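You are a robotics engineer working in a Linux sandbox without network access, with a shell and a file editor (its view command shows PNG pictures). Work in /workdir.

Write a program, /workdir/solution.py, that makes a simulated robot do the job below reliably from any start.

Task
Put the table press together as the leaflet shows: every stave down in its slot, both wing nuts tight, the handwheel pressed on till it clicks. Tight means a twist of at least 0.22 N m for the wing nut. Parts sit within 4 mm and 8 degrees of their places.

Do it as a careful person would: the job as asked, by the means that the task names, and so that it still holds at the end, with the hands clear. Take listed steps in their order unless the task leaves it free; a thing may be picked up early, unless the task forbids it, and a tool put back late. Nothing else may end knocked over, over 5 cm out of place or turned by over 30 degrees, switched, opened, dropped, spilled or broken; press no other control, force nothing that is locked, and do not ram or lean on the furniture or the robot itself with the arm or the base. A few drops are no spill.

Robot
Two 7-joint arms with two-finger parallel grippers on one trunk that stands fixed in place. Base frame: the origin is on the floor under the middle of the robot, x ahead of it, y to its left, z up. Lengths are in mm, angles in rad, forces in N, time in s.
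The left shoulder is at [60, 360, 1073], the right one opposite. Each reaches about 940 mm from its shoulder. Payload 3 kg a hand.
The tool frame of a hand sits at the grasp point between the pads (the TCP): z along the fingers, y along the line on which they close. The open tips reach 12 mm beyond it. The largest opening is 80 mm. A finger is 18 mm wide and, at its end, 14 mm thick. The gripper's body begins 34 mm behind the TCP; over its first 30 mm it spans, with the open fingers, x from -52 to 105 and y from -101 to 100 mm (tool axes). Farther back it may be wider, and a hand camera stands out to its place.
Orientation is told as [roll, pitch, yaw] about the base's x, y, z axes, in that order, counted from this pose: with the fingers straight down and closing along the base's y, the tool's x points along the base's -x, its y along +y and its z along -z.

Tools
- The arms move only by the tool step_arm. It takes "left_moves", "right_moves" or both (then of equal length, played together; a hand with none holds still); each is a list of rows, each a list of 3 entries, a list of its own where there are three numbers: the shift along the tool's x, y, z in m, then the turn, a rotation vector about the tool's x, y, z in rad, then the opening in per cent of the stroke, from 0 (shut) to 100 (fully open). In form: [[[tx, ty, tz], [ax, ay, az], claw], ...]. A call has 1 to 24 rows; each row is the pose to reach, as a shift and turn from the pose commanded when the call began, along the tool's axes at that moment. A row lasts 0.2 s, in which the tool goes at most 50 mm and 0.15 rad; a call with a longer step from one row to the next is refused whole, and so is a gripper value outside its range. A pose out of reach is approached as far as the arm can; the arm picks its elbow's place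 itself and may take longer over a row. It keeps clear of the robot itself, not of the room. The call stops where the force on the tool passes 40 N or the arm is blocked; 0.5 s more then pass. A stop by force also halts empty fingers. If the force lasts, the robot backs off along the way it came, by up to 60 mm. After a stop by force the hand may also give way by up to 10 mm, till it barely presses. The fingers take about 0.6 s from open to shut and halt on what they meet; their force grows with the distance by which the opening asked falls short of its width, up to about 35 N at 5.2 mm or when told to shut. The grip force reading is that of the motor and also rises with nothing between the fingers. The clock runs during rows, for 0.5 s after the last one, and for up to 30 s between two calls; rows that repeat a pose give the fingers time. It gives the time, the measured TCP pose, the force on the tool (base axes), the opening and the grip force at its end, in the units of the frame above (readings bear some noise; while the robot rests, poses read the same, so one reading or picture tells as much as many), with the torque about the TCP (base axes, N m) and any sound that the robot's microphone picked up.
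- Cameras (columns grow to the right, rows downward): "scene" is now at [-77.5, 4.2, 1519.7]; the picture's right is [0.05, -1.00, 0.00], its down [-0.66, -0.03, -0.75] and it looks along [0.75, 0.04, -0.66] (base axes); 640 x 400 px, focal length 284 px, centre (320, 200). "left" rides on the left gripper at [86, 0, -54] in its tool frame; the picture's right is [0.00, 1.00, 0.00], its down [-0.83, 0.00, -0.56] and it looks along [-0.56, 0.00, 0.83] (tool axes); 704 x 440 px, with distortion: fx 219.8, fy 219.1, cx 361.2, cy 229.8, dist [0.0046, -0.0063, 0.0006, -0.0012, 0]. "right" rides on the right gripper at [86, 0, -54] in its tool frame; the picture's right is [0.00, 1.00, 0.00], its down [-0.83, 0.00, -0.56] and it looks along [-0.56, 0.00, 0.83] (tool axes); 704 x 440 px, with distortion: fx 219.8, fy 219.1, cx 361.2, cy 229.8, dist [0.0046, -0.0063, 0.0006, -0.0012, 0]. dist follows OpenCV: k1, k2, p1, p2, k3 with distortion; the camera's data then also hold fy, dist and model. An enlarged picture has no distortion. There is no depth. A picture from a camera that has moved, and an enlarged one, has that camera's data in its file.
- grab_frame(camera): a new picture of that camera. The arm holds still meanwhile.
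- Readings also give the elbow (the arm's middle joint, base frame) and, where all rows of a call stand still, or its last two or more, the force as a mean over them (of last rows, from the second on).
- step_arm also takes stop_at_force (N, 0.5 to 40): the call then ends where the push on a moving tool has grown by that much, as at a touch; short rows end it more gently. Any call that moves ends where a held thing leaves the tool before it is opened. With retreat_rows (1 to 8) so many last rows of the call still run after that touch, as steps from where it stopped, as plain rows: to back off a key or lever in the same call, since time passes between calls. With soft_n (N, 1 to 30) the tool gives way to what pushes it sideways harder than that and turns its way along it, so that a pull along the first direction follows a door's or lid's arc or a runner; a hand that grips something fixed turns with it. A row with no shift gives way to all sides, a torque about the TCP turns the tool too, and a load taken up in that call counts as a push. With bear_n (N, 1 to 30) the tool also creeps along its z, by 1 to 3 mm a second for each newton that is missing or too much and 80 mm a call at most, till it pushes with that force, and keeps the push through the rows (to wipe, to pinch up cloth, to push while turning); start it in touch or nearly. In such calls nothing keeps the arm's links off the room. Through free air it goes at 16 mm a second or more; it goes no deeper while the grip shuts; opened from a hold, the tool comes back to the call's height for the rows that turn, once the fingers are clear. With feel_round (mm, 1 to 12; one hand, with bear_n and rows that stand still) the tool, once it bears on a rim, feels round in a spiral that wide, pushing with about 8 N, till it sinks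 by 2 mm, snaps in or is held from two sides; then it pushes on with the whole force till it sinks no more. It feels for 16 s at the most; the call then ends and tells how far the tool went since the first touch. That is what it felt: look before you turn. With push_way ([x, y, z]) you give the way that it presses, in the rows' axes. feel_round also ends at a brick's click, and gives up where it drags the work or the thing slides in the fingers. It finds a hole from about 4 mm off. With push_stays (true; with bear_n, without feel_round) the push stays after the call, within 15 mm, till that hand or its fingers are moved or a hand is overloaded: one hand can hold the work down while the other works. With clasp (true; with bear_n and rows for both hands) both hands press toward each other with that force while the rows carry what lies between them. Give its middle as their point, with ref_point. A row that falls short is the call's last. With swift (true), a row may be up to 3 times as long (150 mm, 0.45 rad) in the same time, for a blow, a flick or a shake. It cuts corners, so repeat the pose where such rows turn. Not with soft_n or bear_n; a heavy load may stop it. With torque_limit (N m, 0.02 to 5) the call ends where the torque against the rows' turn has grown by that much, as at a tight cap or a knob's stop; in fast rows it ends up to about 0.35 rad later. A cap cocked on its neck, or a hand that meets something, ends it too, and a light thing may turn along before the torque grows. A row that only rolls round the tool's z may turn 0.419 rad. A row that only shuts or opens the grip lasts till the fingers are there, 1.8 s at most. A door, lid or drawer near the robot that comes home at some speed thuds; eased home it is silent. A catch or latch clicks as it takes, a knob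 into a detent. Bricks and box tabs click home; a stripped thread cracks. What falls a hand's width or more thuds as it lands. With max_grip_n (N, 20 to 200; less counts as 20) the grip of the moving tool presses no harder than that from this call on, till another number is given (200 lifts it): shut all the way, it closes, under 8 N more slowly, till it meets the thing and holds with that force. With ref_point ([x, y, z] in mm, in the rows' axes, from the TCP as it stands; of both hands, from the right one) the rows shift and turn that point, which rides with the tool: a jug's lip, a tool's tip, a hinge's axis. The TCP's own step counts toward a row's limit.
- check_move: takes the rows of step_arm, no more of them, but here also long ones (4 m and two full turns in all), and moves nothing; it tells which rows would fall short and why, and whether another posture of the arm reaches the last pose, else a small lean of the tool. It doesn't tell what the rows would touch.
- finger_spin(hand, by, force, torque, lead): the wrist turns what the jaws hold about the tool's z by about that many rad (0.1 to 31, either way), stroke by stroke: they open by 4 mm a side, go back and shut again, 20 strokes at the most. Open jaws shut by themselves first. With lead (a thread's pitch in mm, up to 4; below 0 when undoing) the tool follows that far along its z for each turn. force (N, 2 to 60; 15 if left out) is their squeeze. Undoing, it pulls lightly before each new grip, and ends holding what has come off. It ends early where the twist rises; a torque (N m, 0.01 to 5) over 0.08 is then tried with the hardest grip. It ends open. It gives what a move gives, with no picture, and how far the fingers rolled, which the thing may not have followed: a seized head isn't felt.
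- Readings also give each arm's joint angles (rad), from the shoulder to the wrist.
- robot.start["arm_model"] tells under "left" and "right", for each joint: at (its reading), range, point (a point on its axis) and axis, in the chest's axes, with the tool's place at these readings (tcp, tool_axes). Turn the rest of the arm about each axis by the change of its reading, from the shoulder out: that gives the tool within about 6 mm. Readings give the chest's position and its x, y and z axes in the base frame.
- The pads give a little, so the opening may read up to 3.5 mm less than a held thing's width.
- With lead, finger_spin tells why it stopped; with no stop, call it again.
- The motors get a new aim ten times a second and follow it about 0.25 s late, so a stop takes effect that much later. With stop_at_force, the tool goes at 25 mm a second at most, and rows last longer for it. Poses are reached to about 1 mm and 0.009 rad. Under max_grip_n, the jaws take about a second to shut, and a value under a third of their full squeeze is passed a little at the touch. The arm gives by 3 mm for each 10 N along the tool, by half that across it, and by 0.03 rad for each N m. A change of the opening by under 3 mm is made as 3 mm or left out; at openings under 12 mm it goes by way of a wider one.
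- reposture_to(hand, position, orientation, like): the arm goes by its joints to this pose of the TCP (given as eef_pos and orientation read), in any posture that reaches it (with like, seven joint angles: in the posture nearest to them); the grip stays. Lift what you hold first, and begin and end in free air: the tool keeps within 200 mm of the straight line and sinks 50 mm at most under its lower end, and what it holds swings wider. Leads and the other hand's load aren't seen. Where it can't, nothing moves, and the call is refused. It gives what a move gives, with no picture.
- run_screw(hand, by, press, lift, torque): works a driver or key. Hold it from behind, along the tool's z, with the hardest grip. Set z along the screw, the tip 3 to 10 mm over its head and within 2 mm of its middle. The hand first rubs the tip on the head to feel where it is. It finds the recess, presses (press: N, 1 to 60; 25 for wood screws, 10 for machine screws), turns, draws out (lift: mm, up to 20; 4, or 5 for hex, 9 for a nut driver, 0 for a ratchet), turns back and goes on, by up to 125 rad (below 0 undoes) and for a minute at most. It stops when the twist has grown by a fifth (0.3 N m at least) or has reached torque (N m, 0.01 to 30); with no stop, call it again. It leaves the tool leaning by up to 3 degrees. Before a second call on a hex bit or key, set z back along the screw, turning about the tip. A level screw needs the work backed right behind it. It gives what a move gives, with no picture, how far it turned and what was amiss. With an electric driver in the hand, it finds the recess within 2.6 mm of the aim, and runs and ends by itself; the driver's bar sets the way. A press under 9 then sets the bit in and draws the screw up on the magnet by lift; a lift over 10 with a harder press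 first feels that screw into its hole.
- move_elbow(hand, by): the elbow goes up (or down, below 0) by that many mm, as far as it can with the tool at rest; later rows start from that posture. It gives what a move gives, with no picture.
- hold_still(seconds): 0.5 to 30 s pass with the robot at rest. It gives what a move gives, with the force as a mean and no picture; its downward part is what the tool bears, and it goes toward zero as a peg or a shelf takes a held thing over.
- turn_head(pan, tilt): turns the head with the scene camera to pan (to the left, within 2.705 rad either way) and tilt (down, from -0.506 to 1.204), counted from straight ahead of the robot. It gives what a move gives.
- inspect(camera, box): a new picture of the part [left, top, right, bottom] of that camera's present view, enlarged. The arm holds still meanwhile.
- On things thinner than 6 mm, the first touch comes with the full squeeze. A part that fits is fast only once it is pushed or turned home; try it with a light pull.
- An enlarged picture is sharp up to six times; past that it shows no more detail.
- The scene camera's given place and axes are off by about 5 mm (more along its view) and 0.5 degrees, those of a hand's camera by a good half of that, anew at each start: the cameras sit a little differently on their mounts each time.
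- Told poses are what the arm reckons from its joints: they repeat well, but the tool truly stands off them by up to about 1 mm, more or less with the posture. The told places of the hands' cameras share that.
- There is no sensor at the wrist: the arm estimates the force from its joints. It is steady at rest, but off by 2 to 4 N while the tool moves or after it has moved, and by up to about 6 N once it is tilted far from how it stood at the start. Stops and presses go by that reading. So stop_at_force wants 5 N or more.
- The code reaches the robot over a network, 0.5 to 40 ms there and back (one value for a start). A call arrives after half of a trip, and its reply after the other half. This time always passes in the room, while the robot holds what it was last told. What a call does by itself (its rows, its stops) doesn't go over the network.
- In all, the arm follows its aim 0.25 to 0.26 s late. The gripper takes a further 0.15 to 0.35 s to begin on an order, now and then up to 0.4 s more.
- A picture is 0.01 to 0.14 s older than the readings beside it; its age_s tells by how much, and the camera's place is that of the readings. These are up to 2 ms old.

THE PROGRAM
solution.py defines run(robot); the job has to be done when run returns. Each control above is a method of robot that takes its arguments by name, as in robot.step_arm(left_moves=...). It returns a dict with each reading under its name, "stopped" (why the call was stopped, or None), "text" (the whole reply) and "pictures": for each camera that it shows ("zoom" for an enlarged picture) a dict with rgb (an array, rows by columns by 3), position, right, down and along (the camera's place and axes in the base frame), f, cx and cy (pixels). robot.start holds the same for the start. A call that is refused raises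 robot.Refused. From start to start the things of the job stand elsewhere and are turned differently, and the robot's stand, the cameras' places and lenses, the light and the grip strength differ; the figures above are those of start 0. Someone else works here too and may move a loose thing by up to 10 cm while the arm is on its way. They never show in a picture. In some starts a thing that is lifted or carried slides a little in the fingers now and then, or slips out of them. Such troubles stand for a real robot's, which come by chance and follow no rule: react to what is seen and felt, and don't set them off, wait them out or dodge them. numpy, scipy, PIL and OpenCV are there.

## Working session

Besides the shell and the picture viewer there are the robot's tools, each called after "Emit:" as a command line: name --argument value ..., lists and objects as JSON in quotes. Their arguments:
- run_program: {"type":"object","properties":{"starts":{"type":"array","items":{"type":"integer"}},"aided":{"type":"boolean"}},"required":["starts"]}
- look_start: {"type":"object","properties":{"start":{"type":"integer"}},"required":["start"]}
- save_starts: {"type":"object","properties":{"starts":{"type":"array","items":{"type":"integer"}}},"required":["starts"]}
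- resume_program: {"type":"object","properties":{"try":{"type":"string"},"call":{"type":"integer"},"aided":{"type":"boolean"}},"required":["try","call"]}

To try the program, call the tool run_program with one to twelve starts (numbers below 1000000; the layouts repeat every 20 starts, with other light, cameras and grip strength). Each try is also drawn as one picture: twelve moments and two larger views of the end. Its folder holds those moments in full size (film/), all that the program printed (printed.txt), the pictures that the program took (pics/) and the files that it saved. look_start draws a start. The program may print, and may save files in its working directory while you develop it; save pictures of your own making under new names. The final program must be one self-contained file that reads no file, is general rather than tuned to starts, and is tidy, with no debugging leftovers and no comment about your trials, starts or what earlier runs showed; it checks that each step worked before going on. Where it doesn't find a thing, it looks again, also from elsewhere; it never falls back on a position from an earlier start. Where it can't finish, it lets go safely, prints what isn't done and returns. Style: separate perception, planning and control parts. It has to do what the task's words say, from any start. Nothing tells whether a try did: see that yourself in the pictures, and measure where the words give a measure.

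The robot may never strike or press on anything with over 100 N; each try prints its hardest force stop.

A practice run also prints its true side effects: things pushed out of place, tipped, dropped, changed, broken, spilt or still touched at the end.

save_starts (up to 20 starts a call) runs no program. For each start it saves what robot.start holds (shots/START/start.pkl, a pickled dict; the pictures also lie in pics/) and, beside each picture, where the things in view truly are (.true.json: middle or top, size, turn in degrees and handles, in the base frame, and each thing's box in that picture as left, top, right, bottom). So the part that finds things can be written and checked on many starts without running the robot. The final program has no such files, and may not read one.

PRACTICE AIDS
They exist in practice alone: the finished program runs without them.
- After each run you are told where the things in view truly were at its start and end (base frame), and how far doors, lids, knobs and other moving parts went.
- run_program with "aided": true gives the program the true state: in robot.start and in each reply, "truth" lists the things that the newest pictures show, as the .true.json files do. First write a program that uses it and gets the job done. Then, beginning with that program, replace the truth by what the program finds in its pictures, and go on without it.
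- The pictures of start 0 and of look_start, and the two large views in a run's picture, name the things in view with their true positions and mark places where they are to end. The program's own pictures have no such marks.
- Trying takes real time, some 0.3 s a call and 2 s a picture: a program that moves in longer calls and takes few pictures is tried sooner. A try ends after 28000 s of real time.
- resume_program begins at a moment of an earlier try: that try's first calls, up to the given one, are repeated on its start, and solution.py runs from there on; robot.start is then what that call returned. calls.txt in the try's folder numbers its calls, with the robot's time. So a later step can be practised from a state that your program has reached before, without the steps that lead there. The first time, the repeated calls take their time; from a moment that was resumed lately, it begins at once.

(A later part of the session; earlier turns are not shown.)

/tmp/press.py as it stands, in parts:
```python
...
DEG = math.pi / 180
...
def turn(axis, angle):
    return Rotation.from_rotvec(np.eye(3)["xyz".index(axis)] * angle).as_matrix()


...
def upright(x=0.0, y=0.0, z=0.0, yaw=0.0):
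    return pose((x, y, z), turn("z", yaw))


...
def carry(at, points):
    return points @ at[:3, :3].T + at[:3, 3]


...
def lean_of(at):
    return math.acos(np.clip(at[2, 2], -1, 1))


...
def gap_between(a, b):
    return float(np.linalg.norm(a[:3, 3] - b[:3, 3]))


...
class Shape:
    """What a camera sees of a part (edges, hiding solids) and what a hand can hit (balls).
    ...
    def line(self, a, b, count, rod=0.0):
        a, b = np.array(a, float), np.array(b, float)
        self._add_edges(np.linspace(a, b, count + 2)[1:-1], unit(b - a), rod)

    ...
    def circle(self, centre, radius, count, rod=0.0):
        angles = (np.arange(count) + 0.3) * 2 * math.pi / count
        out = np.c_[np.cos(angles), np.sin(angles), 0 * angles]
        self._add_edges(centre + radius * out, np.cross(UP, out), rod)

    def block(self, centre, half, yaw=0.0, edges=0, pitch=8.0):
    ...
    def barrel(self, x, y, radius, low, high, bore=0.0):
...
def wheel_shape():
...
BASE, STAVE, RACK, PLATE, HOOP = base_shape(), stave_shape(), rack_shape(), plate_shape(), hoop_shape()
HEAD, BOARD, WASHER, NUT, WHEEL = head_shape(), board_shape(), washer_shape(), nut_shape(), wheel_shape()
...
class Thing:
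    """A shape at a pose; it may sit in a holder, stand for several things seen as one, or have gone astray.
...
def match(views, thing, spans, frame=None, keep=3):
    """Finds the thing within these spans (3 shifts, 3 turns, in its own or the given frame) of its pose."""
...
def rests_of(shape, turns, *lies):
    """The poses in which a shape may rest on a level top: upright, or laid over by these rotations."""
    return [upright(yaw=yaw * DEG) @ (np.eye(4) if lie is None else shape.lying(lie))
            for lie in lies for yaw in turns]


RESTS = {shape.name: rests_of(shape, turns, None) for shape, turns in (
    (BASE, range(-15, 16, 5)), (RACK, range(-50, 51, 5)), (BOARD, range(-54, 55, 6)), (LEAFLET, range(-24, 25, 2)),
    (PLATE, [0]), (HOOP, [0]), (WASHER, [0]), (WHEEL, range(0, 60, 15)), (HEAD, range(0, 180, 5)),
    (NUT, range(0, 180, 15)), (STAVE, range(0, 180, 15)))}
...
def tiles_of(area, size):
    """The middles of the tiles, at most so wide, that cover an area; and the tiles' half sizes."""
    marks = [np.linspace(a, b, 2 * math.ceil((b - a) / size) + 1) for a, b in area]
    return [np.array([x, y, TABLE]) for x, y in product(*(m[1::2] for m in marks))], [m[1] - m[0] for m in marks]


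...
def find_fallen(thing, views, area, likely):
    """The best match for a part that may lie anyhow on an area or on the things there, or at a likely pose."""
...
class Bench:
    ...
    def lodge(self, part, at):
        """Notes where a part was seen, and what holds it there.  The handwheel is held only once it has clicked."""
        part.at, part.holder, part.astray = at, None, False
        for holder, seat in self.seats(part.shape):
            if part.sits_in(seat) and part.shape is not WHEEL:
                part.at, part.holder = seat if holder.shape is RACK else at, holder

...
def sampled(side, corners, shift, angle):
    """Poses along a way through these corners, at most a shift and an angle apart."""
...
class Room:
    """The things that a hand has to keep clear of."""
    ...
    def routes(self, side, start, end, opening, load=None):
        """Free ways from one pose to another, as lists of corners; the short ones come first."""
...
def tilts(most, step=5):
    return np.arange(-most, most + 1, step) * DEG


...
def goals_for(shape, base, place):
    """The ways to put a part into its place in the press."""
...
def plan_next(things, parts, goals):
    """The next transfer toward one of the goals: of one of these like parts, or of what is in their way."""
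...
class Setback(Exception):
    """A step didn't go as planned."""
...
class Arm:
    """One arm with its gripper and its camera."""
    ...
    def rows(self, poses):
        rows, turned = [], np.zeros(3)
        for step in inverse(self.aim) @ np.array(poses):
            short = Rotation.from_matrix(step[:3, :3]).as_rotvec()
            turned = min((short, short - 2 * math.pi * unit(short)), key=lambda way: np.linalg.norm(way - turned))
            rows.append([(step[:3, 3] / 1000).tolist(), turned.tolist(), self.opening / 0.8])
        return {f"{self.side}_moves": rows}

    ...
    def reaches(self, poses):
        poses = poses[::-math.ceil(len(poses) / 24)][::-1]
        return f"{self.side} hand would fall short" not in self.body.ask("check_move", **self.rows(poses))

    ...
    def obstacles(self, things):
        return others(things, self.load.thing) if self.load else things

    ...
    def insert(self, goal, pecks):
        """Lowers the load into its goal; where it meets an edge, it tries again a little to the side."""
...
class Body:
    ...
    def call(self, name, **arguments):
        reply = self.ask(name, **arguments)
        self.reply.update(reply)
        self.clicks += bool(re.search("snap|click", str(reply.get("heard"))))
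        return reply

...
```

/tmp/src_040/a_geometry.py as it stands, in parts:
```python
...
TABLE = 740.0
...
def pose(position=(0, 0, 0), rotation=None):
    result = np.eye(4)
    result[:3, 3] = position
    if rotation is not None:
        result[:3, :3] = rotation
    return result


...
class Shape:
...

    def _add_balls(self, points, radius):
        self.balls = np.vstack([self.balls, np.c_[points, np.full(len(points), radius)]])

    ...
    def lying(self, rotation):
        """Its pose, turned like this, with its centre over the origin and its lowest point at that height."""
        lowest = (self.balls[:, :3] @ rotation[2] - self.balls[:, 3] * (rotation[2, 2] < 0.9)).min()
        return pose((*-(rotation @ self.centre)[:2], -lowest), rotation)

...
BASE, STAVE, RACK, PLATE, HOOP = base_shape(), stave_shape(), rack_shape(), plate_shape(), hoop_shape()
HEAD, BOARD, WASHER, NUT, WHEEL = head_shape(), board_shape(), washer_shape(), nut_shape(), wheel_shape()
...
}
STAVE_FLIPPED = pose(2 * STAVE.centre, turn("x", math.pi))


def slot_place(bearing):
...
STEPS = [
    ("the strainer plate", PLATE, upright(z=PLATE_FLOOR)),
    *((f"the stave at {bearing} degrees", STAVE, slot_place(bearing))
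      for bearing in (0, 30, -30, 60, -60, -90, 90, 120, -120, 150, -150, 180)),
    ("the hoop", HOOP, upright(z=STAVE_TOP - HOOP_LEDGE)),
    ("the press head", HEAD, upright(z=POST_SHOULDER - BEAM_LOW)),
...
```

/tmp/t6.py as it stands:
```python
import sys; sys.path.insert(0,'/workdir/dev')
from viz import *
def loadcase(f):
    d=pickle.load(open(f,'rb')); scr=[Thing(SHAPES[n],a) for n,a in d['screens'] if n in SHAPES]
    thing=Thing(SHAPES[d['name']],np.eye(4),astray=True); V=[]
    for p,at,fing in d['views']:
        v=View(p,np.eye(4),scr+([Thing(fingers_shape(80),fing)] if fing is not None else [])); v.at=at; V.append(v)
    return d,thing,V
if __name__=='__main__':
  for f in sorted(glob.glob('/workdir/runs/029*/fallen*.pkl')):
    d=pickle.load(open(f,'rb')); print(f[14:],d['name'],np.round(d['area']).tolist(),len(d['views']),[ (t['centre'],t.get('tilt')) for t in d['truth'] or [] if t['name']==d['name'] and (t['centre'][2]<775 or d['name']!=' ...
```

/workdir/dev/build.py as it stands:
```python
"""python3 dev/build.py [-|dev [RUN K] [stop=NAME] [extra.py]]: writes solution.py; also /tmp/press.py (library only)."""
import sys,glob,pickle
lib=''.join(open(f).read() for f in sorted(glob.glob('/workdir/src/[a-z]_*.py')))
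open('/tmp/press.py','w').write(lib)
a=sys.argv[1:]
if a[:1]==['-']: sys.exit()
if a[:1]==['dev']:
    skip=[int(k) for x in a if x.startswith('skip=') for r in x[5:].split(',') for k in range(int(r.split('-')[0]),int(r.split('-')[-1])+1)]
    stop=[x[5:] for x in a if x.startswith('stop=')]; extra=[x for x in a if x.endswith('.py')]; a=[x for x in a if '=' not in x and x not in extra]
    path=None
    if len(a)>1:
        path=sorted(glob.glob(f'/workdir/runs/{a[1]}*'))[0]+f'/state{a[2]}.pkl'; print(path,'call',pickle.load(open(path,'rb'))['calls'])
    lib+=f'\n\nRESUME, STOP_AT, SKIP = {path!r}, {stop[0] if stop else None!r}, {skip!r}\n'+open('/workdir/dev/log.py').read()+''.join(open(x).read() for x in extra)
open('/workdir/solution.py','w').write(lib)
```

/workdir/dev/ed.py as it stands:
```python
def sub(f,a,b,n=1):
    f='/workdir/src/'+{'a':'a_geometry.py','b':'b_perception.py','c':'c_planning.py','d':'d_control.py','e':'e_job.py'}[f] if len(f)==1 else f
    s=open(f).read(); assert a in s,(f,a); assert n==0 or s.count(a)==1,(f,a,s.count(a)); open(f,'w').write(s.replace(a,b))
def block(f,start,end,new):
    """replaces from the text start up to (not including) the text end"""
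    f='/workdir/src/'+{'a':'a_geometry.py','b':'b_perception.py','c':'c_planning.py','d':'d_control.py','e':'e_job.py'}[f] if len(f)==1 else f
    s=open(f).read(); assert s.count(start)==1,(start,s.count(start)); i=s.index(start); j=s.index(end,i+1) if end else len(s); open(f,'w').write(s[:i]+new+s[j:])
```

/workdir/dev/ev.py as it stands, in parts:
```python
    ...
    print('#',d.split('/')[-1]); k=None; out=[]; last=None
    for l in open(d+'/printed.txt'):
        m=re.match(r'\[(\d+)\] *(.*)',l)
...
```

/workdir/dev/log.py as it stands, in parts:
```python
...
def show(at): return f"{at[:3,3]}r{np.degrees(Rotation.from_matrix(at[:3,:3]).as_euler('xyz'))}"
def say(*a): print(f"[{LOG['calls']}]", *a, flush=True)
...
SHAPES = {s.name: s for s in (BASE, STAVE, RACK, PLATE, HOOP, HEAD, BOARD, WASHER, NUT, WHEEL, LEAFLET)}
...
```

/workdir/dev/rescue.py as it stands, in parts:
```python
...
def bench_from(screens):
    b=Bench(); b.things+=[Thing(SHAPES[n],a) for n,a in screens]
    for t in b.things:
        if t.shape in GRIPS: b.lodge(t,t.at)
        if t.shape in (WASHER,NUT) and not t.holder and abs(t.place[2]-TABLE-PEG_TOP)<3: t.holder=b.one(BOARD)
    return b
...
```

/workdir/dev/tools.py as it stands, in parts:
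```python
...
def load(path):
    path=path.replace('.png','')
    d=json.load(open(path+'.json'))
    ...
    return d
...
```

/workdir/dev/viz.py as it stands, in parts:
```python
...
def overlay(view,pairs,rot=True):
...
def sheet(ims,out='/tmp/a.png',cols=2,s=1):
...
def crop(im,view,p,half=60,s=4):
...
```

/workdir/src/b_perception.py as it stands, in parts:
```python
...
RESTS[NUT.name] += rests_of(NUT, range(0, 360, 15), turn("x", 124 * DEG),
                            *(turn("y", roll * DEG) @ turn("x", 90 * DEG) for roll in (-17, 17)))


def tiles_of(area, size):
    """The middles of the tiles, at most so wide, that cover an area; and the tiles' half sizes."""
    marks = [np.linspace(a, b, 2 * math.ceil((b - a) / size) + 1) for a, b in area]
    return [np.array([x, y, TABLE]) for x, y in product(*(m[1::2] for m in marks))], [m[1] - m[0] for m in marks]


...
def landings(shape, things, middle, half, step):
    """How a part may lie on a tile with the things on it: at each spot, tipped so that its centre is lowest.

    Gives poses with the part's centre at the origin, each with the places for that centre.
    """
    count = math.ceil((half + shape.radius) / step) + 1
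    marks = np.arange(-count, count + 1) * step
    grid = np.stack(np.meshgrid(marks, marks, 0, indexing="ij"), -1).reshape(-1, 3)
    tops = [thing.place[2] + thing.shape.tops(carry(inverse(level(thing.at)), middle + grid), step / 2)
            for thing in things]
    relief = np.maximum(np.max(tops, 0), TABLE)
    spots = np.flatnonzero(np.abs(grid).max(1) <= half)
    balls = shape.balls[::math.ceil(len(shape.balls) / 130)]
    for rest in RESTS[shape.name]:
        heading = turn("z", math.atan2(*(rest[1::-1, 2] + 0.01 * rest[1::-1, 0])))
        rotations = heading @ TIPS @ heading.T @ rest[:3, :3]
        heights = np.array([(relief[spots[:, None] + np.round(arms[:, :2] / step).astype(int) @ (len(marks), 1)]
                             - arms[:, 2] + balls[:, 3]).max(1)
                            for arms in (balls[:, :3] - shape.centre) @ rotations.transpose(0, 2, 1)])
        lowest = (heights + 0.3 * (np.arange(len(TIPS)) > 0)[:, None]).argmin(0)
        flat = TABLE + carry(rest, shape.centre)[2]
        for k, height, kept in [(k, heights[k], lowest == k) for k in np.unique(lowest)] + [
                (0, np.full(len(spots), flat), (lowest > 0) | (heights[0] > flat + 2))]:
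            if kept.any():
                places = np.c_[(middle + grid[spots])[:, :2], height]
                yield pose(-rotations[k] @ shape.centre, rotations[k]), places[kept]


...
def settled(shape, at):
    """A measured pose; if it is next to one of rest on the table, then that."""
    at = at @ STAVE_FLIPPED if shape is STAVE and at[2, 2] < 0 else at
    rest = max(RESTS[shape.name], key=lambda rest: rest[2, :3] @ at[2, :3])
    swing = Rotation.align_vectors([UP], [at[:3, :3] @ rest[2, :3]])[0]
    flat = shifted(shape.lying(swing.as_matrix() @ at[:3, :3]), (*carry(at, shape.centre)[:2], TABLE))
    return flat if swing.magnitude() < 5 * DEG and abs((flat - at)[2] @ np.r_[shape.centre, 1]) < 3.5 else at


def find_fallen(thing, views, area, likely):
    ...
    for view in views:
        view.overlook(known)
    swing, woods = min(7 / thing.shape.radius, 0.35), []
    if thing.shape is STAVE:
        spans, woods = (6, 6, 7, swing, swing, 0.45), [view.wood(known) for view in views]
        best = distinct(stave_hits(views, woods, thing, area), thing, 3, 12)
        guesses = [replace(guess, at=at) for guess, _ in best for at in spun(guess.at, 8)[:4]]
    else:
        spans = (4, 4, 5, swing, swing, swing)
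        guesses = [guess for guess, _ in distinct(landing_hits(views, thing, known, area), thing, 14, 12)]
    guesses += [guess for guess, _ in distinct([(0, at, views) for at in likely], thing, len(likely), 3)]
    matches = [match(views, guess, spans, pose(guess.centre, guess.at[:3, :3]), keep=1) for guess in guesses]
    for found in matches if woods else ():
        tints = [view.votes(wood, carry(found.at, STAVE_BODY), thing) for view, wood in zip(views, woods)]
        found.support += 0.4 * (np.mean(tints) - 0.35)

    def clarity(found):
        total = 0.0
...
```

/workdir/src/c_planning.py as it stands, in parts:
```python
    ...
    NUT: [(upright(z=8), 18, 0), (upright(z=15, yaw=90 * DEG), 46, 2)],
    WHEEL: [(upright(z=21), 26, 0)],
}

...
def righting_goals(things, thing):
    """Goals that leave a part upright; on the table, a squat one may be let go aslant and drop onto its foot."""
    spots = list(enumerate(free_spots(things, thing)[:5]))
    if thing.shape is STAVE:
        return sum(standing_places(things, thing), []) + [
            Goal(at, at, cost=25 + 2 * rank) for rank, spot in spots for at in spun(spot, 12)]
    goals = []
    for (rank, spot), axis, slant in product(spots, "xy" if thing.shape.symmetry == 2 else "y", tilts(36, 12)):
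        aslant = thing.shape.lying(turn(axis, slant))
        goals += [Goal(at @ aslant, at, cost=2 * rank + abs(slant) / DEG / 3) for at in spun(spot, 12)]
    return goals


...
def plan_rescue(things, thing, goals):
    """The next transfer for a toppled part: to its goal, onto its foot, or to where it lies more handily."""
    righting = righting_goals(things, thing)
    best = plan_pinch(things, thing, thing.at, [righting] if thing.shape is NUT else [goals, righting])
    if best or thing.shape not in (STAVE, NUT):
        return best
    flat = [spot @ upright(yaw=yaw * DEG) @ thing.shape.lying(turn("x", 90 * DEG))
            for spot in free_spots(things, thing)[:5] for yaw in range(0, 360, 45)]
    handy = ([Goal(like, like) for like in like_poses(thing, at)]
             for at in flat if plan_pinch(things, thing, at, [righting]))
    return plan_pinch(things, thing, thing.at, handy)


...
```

```bash
cd /workdir; python3 - <<'E'
import sys; sys.path.insert(0,'dev')
from ed import *
block('a','def wheel_shape():','def leaflet_shape','''def wheel_shape():
    shape = Shape("handwheel", 6)
    shape.circle((0, 0, 6.2), 40, 40, rod=4.8)
    shape.barrel(0, 0, 43, 3, 9.5, bore=37)
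    shape.circle((0, 0, 30), 10.9, 16)
    shape.line((0, 0, 12), (0, 0, 28), 6, rod=13.1)
    shape.barrel(0, 0, 13, 0, 28)
    for k in range(6):
        at = upright(z=6.8, yaw=k * 60 * DEG)
        shape.line(carry(at, np.array([15, 0, 0])), carry(at, np.array([34, 0, 0])), 3, rod=2.8)
    return shape


''')
E
cat > /tmp/w1.py <<'E'
import sys; sys.path.insert(0,'/tmp')
from t6 import *
import press
print('centre',WHEEL.centre,WHEEL.radius)
press.RESTS['handwheel']+=rests_of(WHEEL,range(0,360,20),*(turn('x',a*DEG)@turn('z',s*DEG) for a in (147,) for s in (0,)))
for f in sys.argv[1:]:
    d,thing,V=loadcase(f); t0=time.time(); m=find_fallen(thing,V,d['area'],d['likely'])
    print(f,np.round(d['area']).tolist(),show(m.at),lean_of(m.at)/DEG,m.support,m.count,time.time()-t0)
    for sp in range(0,60,10):
        q=match(V,Thing(WHEEL,m.at@upright(yaw=sp*DEG),includes=(thing,)),(2,2,2,.05,.05,.09),keep=1); print(sp,q.support,lean_of(q.at)/DEG)
        if q.support>m.support: best=q
    sheet([crop(overlay(v,[(thing,m.at)],False),v,m.at[:3,3],110,2) for v in V],cols=4)
E
python3 /tmp/w1.py runs/037_start117/fallen765.pkl runs/037_start117/fallen781.pkl
```

```text
centre [0.   0.   8.44] 43.34266626085129
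runs/037_start117/fallen765.pkl [[590.0, 850.0], [-45.0, 215.0]] [594.98  50.51 771.39] r[147.     0.   101.58] 147.0 0.6923752080276043 513 17.272753953933716
0 0.6643057040377235 148.12981116199447
10 0.5185888945266567 148.06022281825094
20 0.5255297231485514 148.06894066608595
30 0.512963304935088 148.45695321877295
40 0.5331415079066746 148.27398355012267
50 0.5156636682575075 147.96342904646642
runs/037_start117/fallen781.pkl [[568.0, 658.0], [6.0, 96.0]] [595.46  50.05 771.39] r[147.     0.   101.21] 146.99999999999997 0.7249255080322168 504 8.77692198753357
0 0.6857943870970972 148.63817872408603
10 0.6194571339937553 148.69915797816748
20 0.5914558610955671 148.6905570893499
30 0.5614474618241952 148.67984696813699
40 0.594406386938184 148.67480593445376
50 0.6272354179079263 148.54265978038669
```

View /tmp/a.png

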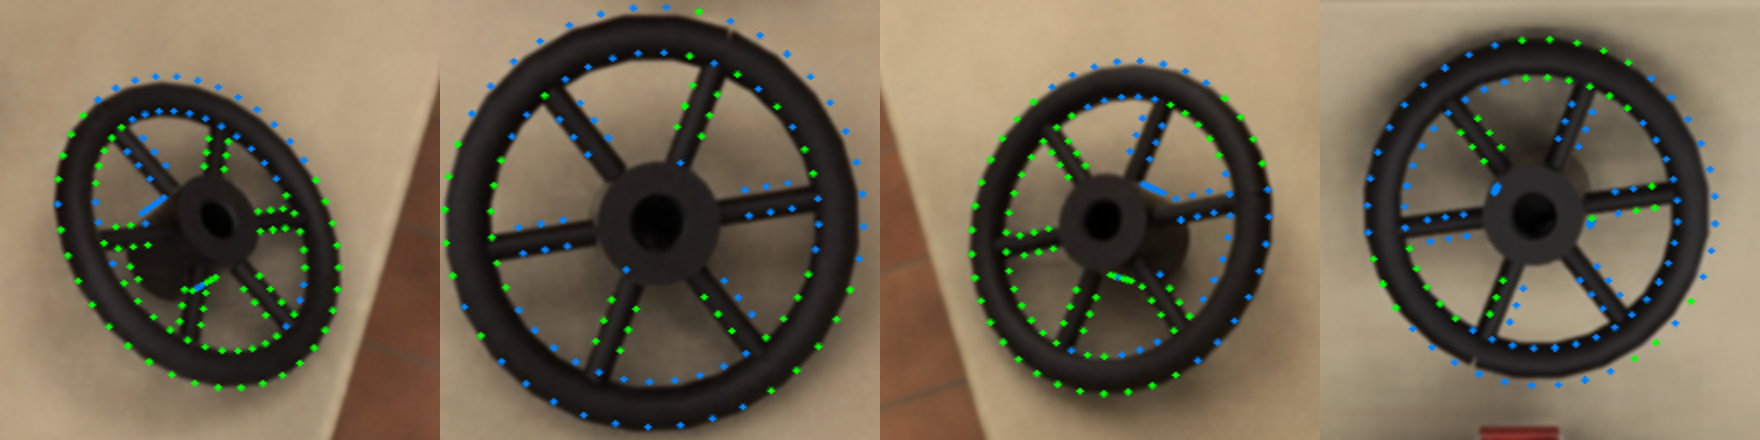

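```bash
cd /workdir; sed -i 's/_add_balls/add_balls/g' src/a_geometry.py; python3 - <<'E'
import sys; sys.path.insert(0,'dev')
from ed import *
sub('a','''        shape.line(carry(at, np.array([15, 0, 0])), carry(at, np.array([34, 0, 0])), 3, rod=2.8)
''','''        spoke = carry(at, np.linspace((15, 0, 0), (34, 0, 0), 4))
        shape.line(spoke[0], spoke[-1], 3, rod=2.8)
        shape.add_balls(spoke, 2.8)
''')
sub('a','''STAVE_FLIPPED = pose(2 * STAVE.centre, turn("x", math.pi))
''','''STAVE_FLIPPED = pose(2 * STAVE.centre, turn("x", math.pi))
ON_ITS_SIDE = {STAVE: turn("x", 90 * DEG), NUT: turn("x", 90 * DEG), WHEEL: turn("x", 148.5 * DEG)}
''')
sub('b','''def tiles_of(''','''def tiles_of(''')
sub('b','''                            *(turn("y", roll * DEG) @ turn("x", 90 * DEG) for roll in (-17, 17)))
''','''                            *(turn("y", roll * DEG) @ turn("x", 90 * DEG) for roll in (-17, 17)))
RESTS_AFTER_FALL = {**RESTS, WHEEL.name: RESTS[WHEEL.name] + rests_of(WHEEL, range(0, 360, 20), ON_ITS_SIDE[WHEEL])
                    + rests_of(WHEEL, [0], turn("x", math.pi))}
''')
sub('b','''    for rest in RESTS[shape.name]:
        heading''','''    for rest in RESTS_AFTER_FALL[shape.name]:
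        heading''')
sub('b','rest = max(RESTS[shape.name], key','rest = max(RESTS_AFTER_FALL[shape.name], key')
sub('b','''        spans = (4, 4, 5, swing, swing, swing)
''','''        spans = (4, 4, 5, swing, swing, 0.55 if thing.shape is WHEEL else swing)
''')
sub('c','''    WHEEL: [(upright(z=21), 26, 0)],
''','''    WHEEL: [(upright(z=21), 26, 0)] + [(pose((0, 40, 6.2), turn("x", roll * DEG)), 10, 10) for roll in (30, 50, 62)],
''')
sub('c','''    goals = []
    for (rank, spot), axis, slant in product(spots, "xy" if thing.shape.symmetry == 2 else "y", tilts(36, 12)):
''','''    goals, slants = [], tilts(72 if thing.shape is WHEEL else 36, 12)
    for (rank, spot), axis, slant in product(spots, "xy" if thing.shape.symmetry == 2 else "y", slants):
''')
sub('c','''    if best or thing.shape not in (STAVE, NUT):
        return best
    flat = [spot @ upright(yaw=yaw * DEG) @ thing.shape.lying(turn("x", 90 * DEG))
''','''    if best or thing.shape not in ON_ITS_SIDE:
        return best
    flat = [spot @ upright(yaw=yaw * DEG) @ thing.shape.lying(ON_ITS_SIDE[thing.shape])
''')
E
python3 dev/build.py -; cat > /tmp/w2.py <<'E'
import sys; sys.path.insert(0,'/tmp')
from t6 import *
from rescue import *
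d,thing,V=loadcase('runs/037_start117/fallen781.pkl'); t0=time.time(); m=find_fallen(thing,V,d['area'],d['likely'])
print(show(m.at),lean_of(m.at)/DEG,m.support,m.count,time.time()-t0)
scr=[(n,a) for n,a in d['screens'] if n in SHAPES]
C=[c for c in pickle.load(open('dev/plancases.pkl','rb')) if not c[0].startswith('037_start117')]
C.append(('037_start117/fallen781','handwheel',m.at,scr)); pickle.dump(C,open('dev/plancases.pkl','wb'))
def go(at):
    b=bench_from(scr); thing=Thing(WHEEL,at); b.things.append(thing); b.lodge(thing,at); t0=time.time()
    for k in range(3):
        t=plan_next(b.things,[thing],goals_for(WHEEL,b.base,STEPS[-1][2]))
        if not t: print('  NONE',time.time()-t0); return
        tool=t.start@t.grip.tool; end=t.goal.at@t.grip.tool
        print('  ',t.side,t.thing.shape.name,'drag'*t.dragged,'w',t.grip.width,t.grip.opening,'pick z',tool[:3,2],tool[:3,3],'goal lean',round(lean_of(t.goal.at)/DEG),'z',end[:3,2],end[:3,3],round(t.cost),f'{time.time()-t0:.0f}s',flush=True)
        b.lodge(t.thing,t.goal.rest)
        if not thing.toppled: return
go(m.at)
for yaw in (90,180,270):
    print(yaw); go(pose(m.at[:3,3]+(40,0,0),turn('z',yaw*DEG)@m.at[:3,:3]))
print('flat'); go(upright(630,50,TABLE)@WHEEL.lying(turn('x',math.pi)))
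E
timeout 570 python3 /tmp/w2.py
```

```text
[595.71  50.13 770.6 ] r[148.5    0.   101.42] 148.49999999999994 0.7258447654908546 506 19.30391573905945
   left handwheel  w 10 24 pick z [ 0.04 -0.74 -0.67] [631.22  68.27 791.97] goal lean 72 z [ 0.67  0.61 -0.41] [609.31  93.36 779.32] 54 8s
90
   right handwheel drag w 10 24 pick z [ 0.15  0.07 -0.99] [609.42  78.56 792.67] goal lean 148 z [ 0.15  0.07 -0.99] [589.42  43.91 792.67] 16 18s
   right handwheel  w 10 24 pick z [ 0.59 -0.01 -0.81] [618.69  52.93 792.5 ] goal lean 72 z [ 0.88 -0.09 -0.46] [586.48 104.93 780.65] 43 29s
180
   right handwheel drag w 10 24 pick z [ 0.31  0.19 -0.93] [606.3   23.28 787.14] goal lean 148 z [ 0.31  0.19 -0.93] [586.3  -11.36 787.14] 18 28s
   right handwheel  w 10 24 pick z [ 0.34  0.49 -0.8 ] [582.63  38.13 787.05] goal lean 60 z [ 0.85 -0.18 -0.5 ] [586.61 105.11 777.99] 41 42s
270
   right handwheel drag w 10 24 pick z [ 0.25  0.06 -0.97] [605.11  22.56 780.91] goal lean 148 z [ 0.25  0.06 -0.97] [585.11 -12.08 780.91] 17 17s
   right handwheel  w 10 24 pick z [-0.08  0.53 -0.85] [578.61  -5.33 777.17] goal lean 60 z [ 0.83 -0.18 -0.52] [586.85 105.4  779.18] 43 27s
flat
  NONE 80.7706983089447
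```

```bash
cd /workdir; python3 dev/build.py dev dev/refind.py; sed -n 779,782p runs/037_start117/calls.txt
```

```text
779 1250.1 s check_move
780 1252.8 s step_arm
781 1252.9 s inspect
782 1270.2 s reposture_to
```

Emit:
resume_program --try "037_start117" --call 781

```text
start 117: the program ran to its end; ended at 1342 s after 50 calls; force stops 0; side effects: none; picture: runs/041_start117/film.png
truly, at the start (base frame, mm): strainer plate middle [829.0, 489.0, 754.0], turned -111.0 degrees; hoop middle [915.0, 284.0, 755.0], turned -94.0 degrees; press head middle [899.0, -8.0, 797.0], turned 93.0 degrees; stave middle [596.0, 404.0, 798.0], turned -77.0 degrees; stave middle [607.0, 359.0, 798.0], turned -77.0 degrees; stave middle [618.0, 314.0, 798.0], turned -77.0 degrees; stave middle [628.0, 269.0, 798.0], turned -77.0 degrees; stave middle [641.0, 414.0, 798.0], turned -77.0 degrees; stave middle [652.0, 370.0, 798.0], turned -77.0 degrees; stave middle [663.0, 325.0, 798.0], turned -77.0 degrees; stave middle [673.0, 280.0, 798.0], turned -77.0 degrees; stave middle [686.0, 425.0, 798.0], turned -77.0 degrees; stave middle [697.0, 380.0, 798.0], turned -77.0 degrees; stave middle [707.0, 335.0, 798.0], turned -77.0 degrees; stave middle [718.0, 291.0, 798.0], turned -77.0 degrees; washer middle [629.0, -313.0, 762.0], turned -91.0 degrees
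truly, at the end (base frame, mm): strainer plate middle [790.0, 49.0, 797.0], turned -145.0 degrees; hoop middle [790.0, 51.0, 877.0], turned -96.0 degrees; press head middle [790.0, 50.0, 955.0], turned 90.0 degrees; stave middle [727.0, 50.0, 825.0], turned 180.0 degrees; stave middle [790.0, 113.0, 825.0], turned -90.0 degrees; stave middle [790.0, -12.0, 825.0], turned -90.0 degrees; stave middle [844.0, 19.0, 825.0], turned -30.0 degrees; stave middle [736.0, 19.0, 825.0], turned -150.0 degrees; stave middle [759.0, -4.0, 825.0], turned -120.0 degrees; stave middle [821.0, -4.0, 825.0], turned -59.0 degrees; stave middle [844.0, 81.0, 825.0], turned -150.0 degrees; stave middle [735.0, 81.0, 825.0], turned -30.0 degrees; stave middle [759.0, 104.0, 825.0], turned -60.0 degrees; stave middle [821.0, 104.0, 825.0], turned -120.0 degrees; stave middle [853.0, 50.0, 825.0], turned -180.0 degrees; washer middle [790.0, 152.0, 942.0], turned -110.0 degrees
[781] CASE 037_start117/fallen781
[781] === 19 the handwheel clock=None real=888
[781] plan left handwheel at [595.7  50.1] h2 tilt 121 lean 0 cost 55 RELAY w10 [607.2 138.5 779.7]r[   0.   -72.  -179.9] 8s
[781]   reposture left [-0.  -0.6 -0.2  2.5 -0.1  1.2 -0.2] -> [-0.1  0.  -0.1  2.   0.   1.2 -0.1] 
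[785]   see handwheel d[-1.6 -0.1 -0.2]r[ 0.   1.5 -2.5] s=0.73 n=115
[787]   see handwheel d[-0.  -0.1 -0.2]r[ 0.  -0.2  0.3] s=0.73 n=105
[789]   shut w= 9.6 F [-0.9  3.  -3. ]
[794]   held handwheel d[ 0.6 -0.1 -0.7]r[1.  1.4 0. ] s=0.71 n=81 
[797]   sink True 
[800] === 19 the handwheel clock=1294.2 real=928
[800] plan left handwheel at [615.2 138.6] h26 tilt 10 lean 0 cost 8 1s
[803]   reposture left [ 2.1 -0.  -2.2  2.  -0.   1.2 -0.1] -> [ 0.2  0.  -0.3  2.   0.   1.2 -0.1] 
[807]   see handwheel d[11.  -2.1 -0.2]r[ -0.   -0.  -17.2] s=0.47 n=140
[808]   see handwheel d[13.5 -2.6 -0.1]r[  0.   0. -12.] s=0.94 n=140
[808] === 19 the handwheel clock=1309.2 real=939
[808] plan left handwheel at [601.7 141.1] h26 tilt 10 lean 0 cost 8 1s
[811]   see handwheel d[ 0.1 -0.5 -0.1]r[ 0.  0. -0.] s=0.96 n=138
[813]   see handwheel d[-0.3  0.3 -0.1]r[-0.  0.  0.] s=0.94 n=132
[815]   shut w= 25.6 F [-1.3  1.6  0.5]
[820]   held handwheel d[ 0.3  0.1 -1.5]r[ 0.5  0.2 -0. ] s=0.90 n=87 
[823]   held handwheel d[ 0.3 -0.5 -0.5]r[-0.6 -0.4  0. ] s=0.85 n=87 
[823]   see base d[-0.2 -0.1 -0. ]r[ 0. -0. -0.] s=0.74 n=83
[823]   see base d[-0.3 -0.1 -0. ]r[0. 0. 0.] s=0.76 n=83
[826]   sink True [ 0.2 -0.2  2.5]
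[827]   sink True [ 0.7 -0.3  0.7]
[828] STOP stopped in row 15 (left hand): the force on the tool changed by as muc snap F [-0.6 -2.  -0.2] p [ 789.4   49.3 1025.9] w 25.3
[828]   sink True [ 1.  -0.5 -0.7]
[831] end clock=1341.7 real=974
```

```bash
cd /workdir; python3 - <<'E'
import pickle,collections
C=pickle.load(open('dev/plancases.pkl','rb')); print(collections.Counter(c[1] for c in C))
E
grep -H "slipped out" runs/0*/printed.txt | grep SETBACK | sed 's/printed.txt//; s/SETBACK the//; s/slipped.*//; s/runs.//' | awk '{print $1,$2,$3}' | tr '\n' ';' | cut -c1-4000; echo; cat dev/drop.py; grep -h -E "DROP|RESULT" runs/0*/printed.txt | cut -c1-140 | grep -v stave | head -50
```

```text
Counter({'stave': 17, 'wing nut': 3, 'handwheel': 1})
025_start0/:[603] handwheel ;027_start12/:[627] wing nut;027_start7/:[293] stave ;028_start1/:[76] washer ;028_start12/:[155] wing nut;029_start13/:[636] handwheel ;029_start15/:[599] wing nut;029_start16/:[195] stave ;029_start18/:[405] hoop ;029_start19/:[139] stave ;030_start16/:[261] stave ;030_start16/:[1107] stave ;030_start16/:[1232] stave ;030_start16/:[1832] washer ;030_start16/:[2069] handwheel ;030_start17/:[76] stave ;030_start17/:[232] stave ;030_start17/:[2917] washer ;030_start17/:[3150] handwheel ;030_start2/:[126] stave ;030_start2/:[2306] stave ;030_start2/:[3010] stave ;030_start2/:[3536] hoop ;030_start3/:[103] stave ;030_start3/:[956] stave ;030_start3/:[1349] handwheel ;030_start6/:[281] stave ;030_start6/:[605] washer ;030_start6/:[648] washer ;030_start6/:[719] wing nut;030_start6/:[854] wing nut;030_start8/:[171] stave ;030_start8/:[425] stave ;030_start8/:[572] stave ;031_start106/:[48] strainer plate;031_start106/:[791] wing nut;031_start110/:[548] hoop ;037_start116/:[454] hoop ;037_start116/:[759] handwheel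 ;037_start117/:[428] handwheel ;037_start117/:[741] handwheel ;037_start119/:[379] stave ;039_start114/:[343] stave ;039_start114/:[766] wing nut;040_start126/:[171] stave ;040_start127/:[383] stave ;040_start128/:[566] wing nut;040_start129/:[616] handwheel ;040_start130/:[381] stave ;

# development only: lets parts fall on purpose, to try the recovery
import random
RNG = random.Random()
DROPS = {k: RNG.randint(4, 26) for k in RNG.sample(range(1, 13), 3) + [RNG.choice((15, 16)), RNG.choice((17, 18)), RNG.choice((0, 13, 14, 19, 15, 17))]}
MAX_SETBACKS = 40
_play = Arm.play
def play(self, poses, **options):
    k = LOG.get('k')
    if self.load and k in DROPS and not options and len(poses) > 2:
        DROPS[k] -= len(poses)
        if DROPS[k] <= 0:
            cut = max(len(poses) + DROPS.pop(k), 1)
            if cut > 2: _play(self, poses[:cut - 2])
            self.opening = self.load.opening
            say('DROP', self.load.thing.shape.name, (poses[cut - 1] @ self.load.grip)[:3, 3])
            return _play(self, poses[max(cut - 2, 0):cut + 1] + [poses[min(cut, len(poses) - 1)]] * 2)
    return _play(self, poses, **options)
Arm.play = play
_persist = Job.persist
def persist(self, action, regroup):
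    for attempt in range(5):
        try:
            if attempt: self.free_hands(); regroup()
            return action()
        except Setback as setback: trouble = setback
    name, shape = action.args[:2]
    say('GAVE UP', name, trouble); self.done[name] = None
    if shape not in SMALL: raise SystemExit
    for t in self.bench.loose():
        if t.shape is shape: t.holder, t.astray = self.bench.base, False; self.done[name] = t
    self.free_hands()
Job.persist = persist
[1831] DROP washer [ 764.5 -311.8  984.3]
[2068] DROP handwheel [ 706.1 -275.2 1042.3]
[2916] DROP washer [ 674.2 -187.2 1073.7]
[3149] DROP handwheel [ 732.2   20.3 1042.6]
[3535] DROP hoop [894.  301.6 916. ]
[1348] DROP handwheel [ 736.3  -71.  1042.6]
[604] DROP washer [ 790.2 -202.3  984.7]
[718] DROP wing nut [ 719.1 -207.3 1020.6]
[853] DROP wing nut [ 737.2 -466.5  980.7]
```

View /workdir/runs/040_start127/film.png

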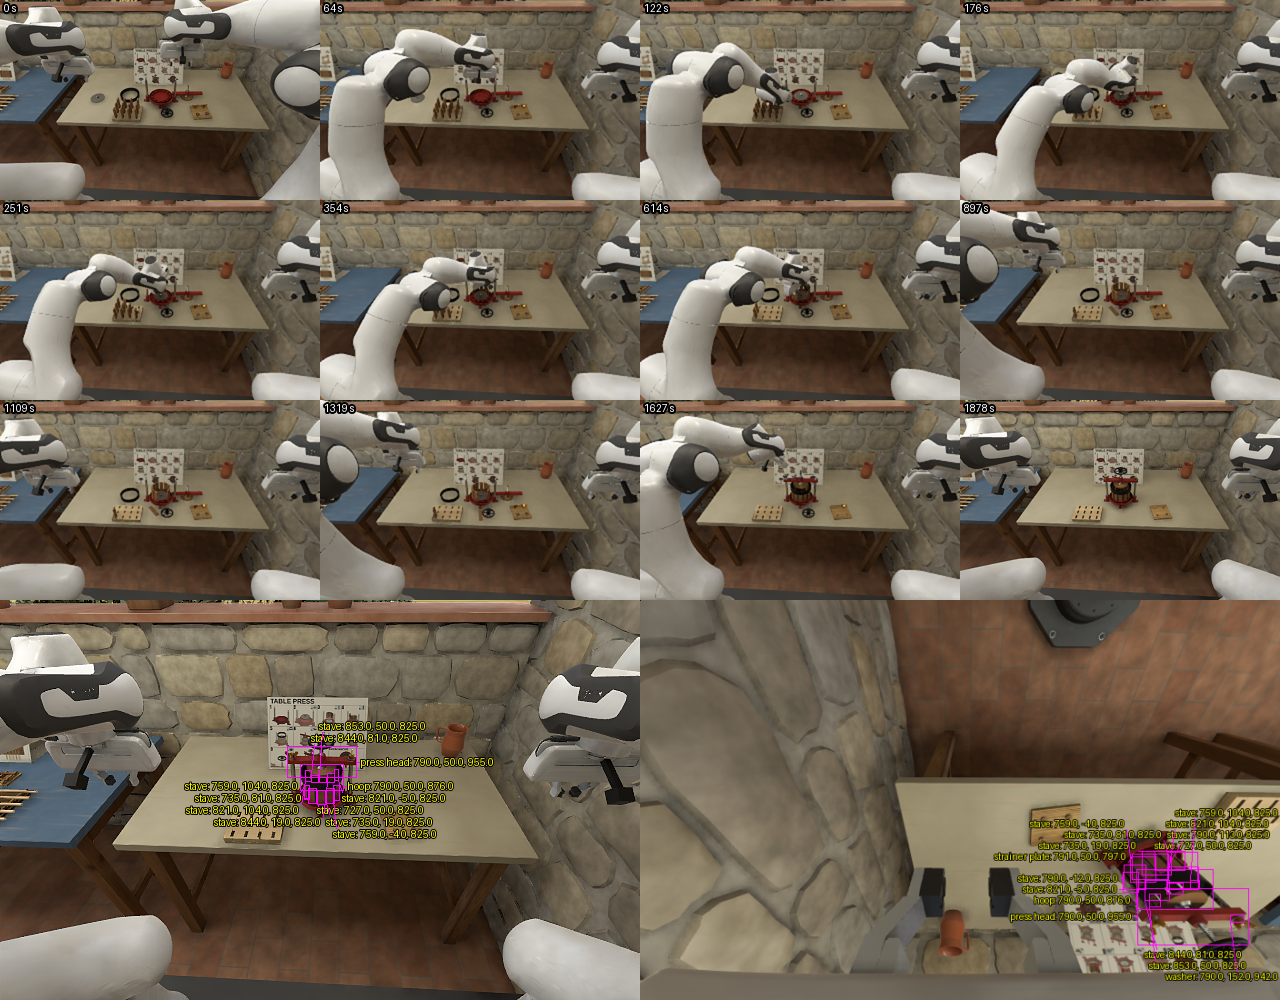

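```bash
cd /workdir; cat > dev/drop2.py <<'E'

# development only: lets a part fall on purpose, several times, to try the recovery
import random
RNG = random.Random()
MAX_SETBACKS, MAX_REAL = 14, 2400
LEFT = {'n': 4}
_travel, _play = Arm.travel, Arm.play
def follow(self, things, end):
    room = Room(self.obstacles(things))
    if self.load and self.load.thing.shape.name in DROP_NAMES and LEFT['n'] > 0 and gap_between(self.aim, end) > 100:
        for corners in room.routes(self.side, self.aim, end, max(self.opening, self.width), self.load):
            poses = sampled(self.side, [self.aim, *corners], 48, 0.14)
            if self.reaches(poses) and end[2, 3] > 900 - 60 * (self.load.thing.shape is PLATE):
                LEFT['n'] -= 1; cut = RNG.randint(2, len(poses)); rows = self.rows(poses[:cut][:24]); key = list(rows)[0]
                rows[key] = [r if k < cut - 3 else [r[0], r[1], self.load.opening / 0.8] for k, r in enumerate(rows[key])]
                say('DROP', self.load.thing.shape.name, cut, len(poses), (poses[cut - 1] @ self.load.grip)[:3, 3])
                self.body.call('step_arm', **rows); self.aim = self.tool
                self.opening = self.load.opening; self.body.call('step_arm', **self.rows([self.aim] * 3))
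                raise Setback('dropped on purpose')
    return _follow(self, things, end)
_follow = Arm.follow_route
Arm.follow_route = follow
E
echo "DROP_NAMES = ('press head',)" > /tmp/names.py; python3 - <<'E'
import sys; sys.path.insert(0,'dev')
from ed import *
sub('b','''RESTS_AFTER_FALL = {**RESTS, WHEEL.name: RESTS[WHEEL.name] + rests_of(WHEEL, range(0, 360, 20), ON_ITS_SIDE[WHEEL])
                    + rests_of(WHEEL, [0], turn("x", math.pi))}
''','''RESTS_AFTER_FALL = {name: list(rests) for name, rests in RESTS.items()}
RESTS_AFTER_FALL[WHEEL.name] += rests_of(WHEEL, range(0, 360, 20), ON_ITS_SIDE[WHEEL], turn("x", math.pi))
RESTS_AFTER_FALL[HEAD.name] += rests_of(HEAD, range(0, 360, 6), turn("y", 114 * DEG))
''')
E
python3 dev/build.py dev 040_start122 14 stop=washer /tmp/names.py dev/drop2.py
```

```text
/workdir/runs/040_start122/state14.pkl call 396
```

Emit:
resume_program --try "040_start122" --call 396

```text
start 122: the program ran to its end; ended at 1132 s after 241 calls; force stops 0; side effects: none; picture: runs/042_start122/film.png
truly, at the start (base frame, mm): strainer plate middle [768.0, 515.0, 754.0], turned 134.0 degrees; hoop middle [893.0, 301.0, 755.0], turned -143.0 degrees; press head middle [846.0, -248.0, 797.0], turned -93.0 degrees; stave middle [602.0, 388.0, 798.0], turned -92.0 degrees; stave middle [601.0, 342.0, 798.0], turned -92.0 degrees; stave middle [600.0, 296.0, 798.0], turned -92.0 degrees; stave middle [599.0, 250.0, 798.0], turned -92.0 degrees; stave middle [648.0, 387.0, 798.0], turned -92.0 degrees; stave middle [647.0, 341.0, 798.0], turned -92.0 degrees; stave middle [646.0, 295.0, 798.0], turned -92.0 degrees; stave middle [645.0, 249.0, 798.0], turned -92.0 degrees; stave middle [694.0,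 385.0, 798.0], turned -92.0 degrees; stave middle [693.0, 339.0, 798.0], turned -92.0 degrees; stave middle [692.0, 293.0, 798.0], turned -92.0 degrees; stave middle [691.0, 247.0, 798.0], turned -92.0 degrees; washer middle [621.0, -192.0, 762.0], turned -86.0 degrees
truly, at the end (base frame, mm): strainer plate middle [790.0, 49.0, 797.0], turned 104.0 degrees; hoop middle [790.0, 50.0, 877.0], turned -159.0 degrees; press head middle [791.0, 50.0, 955.0], turned -90.0 degrees; stave middle [728.0, 50.0, 825.0], turned 180.0 degrees; stave middle [790.0, 113.0, 825.0], turned -90.0 degrees; stave middle [790.0, -12.0, 825.0], turned -90.0 degrees; stave middle [821.0, 104.0, 825.0], turned -120.0 degrees; stave middle [736.0, 18.0, 825.0], turned -150.0 degrees; stave middle [736.0, 81.0, 825.0], turned -30.0 degrees; stave middle [821.0, -5.0, 825.0], turned -60.0 degrees; stave middle [844.0, 81.0, 825.0], turned -150.0 degrees; stave middle [759.0, -4.0, 825.0], turned 60.0 degrees; stave middle [758.0, 104.0, 825.0], turned 120.0 degrees; stave middle [844.0, 19.0, 825.0], turned 150.0 degrees; stave middle [853.0, 50.0, 825.0], turned -180.0 degrees; washer middle [621.0, -192.0, 762.0], turned -86.0 degrees
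................................................................................................................................................................................................................................................................................................................................................................................................................................................................................................................................................................................................................................................................................................................................................................................................................................................................................................................................................................................................................................................................................................................................................................................................................................................................................................................................................................................................................................................................................................................................................................................................................................................................................................................................................................................................................................................................................................................................................................................................................................................................................................................................................................................................................................................................................................................................................................................................................................................................................................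...................................................................................................
```

```bash
cd /workdir && grep -E "DROP|SETBACK|fallen|plan|Not done|end clock|STOP" runs/042_start122/printed.txt | head -60; awk 'length>120' src/*.py; wc -l src/*.py
```

```text
[396] plan right press head at [ 844.9 -247.2] h88 tilt 25 lean 0 cost 8 0s
[409] DROP press head 3 14 [ 846.4 -247.5  912.6]
[411] SETBACK dropped on purpose
[432]   fallen press head [ 853.1 -248.6  740. ]r[-0.   0.   0.9] s=0.63 n=668 views=4 85s 
[445]   fallen press head [ 853.8 -247.8  740. ]r[-0.   0.   0.8] s=0.69 n=669 views=4 17s 
[445] plan right press head at [ 853.8 -247.8] h88 tilt 25 lean 0 cost 8 0s
[456] DROP press head 7 14 [ 838.  -173.4  998. ]
[457] STOP  thud F [-2.1 -0.6 -4.3] p [ 837.8 -172.  1087.7] w 33.8
[458] SETBACK dropped on purpose
[479]   fallen press head [ 816.4 -234.   791.6]r[-180.    66.  -176.1] s=0.35 n=368 views=4 86s 
[492]   fallen press head [ 847.4 -232.4  740. ]r[0.  0.  3.6] s=0.68 n=668 views=4 16s 
[505]   fallen press head [ 847.5 -231.8  740. ]r[0.  0.  3.5] s=0.72 n=669 views=4 11s 
[505] plan right press head at [ 847.5 -231.8] h88 tilt 25 lean 0 cost 9 0s
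[516] DROP press head 6 14 [ 840.2 -196.8  998. ]
[517] STOP  thud F [-0.7 -2.1 -2.1] p [ 841.  -196.5 1086.6] w 33.8
[518] SETBACK dropped on purpose
[539]   fallen press head [ 831.4 -265.2  740. ]r[ 0.   0.  26.7] s=0.72 n=677 views=4 61s 
[552]   fallen press head [ 831.  -265.2  740. ]r[ 0.   0.  26.8] s=0.73 n=679 views=4 11s 
[552] plan right press head at [ 831.  -265.2] h88 tilt 25 lean 0 cost 8 0s
[563] DROP press head 7 14 [ 820.7 -186.4  998. ]
[564] STOP  thud F [-1.4 -0.6 -2.9] p [ 822.  -186.9 1085.3] w 34.4
[565] SETBACK dropped on purpose
[586]   fallen press head [ 821.7 -247.3  740. ]r[ 0.   0.  25.8] s=0.33 n=672 views=4 58s 
[599]   fallen press head [ 830.9 -265.2  740. ]r[ 0.   0.  26.3] s=0.71 n=675 views=4 24s 
[612]   fallen press head [ 831.  -265.1  740. ]r[ 0.   0.  26.3] s=0.71 n=676 views=4 20s 
[612] plan right press head at [ 831.  -265.1] h88 tilt 20 lean 0 cost 9 0s
[637] TIME/STOP
[637] end clock=1132.2 real=1150 cpu=417 {'plan': 0, 'route': 1, 'match': 116, 'fallen': 389, 'find': 13}
   500 src/a_geometry.py
   564 src/b_perception.py
   684 src/c_planning.py
   331 src/d_control.py
   450 src/e_job.py
  2529 total
```

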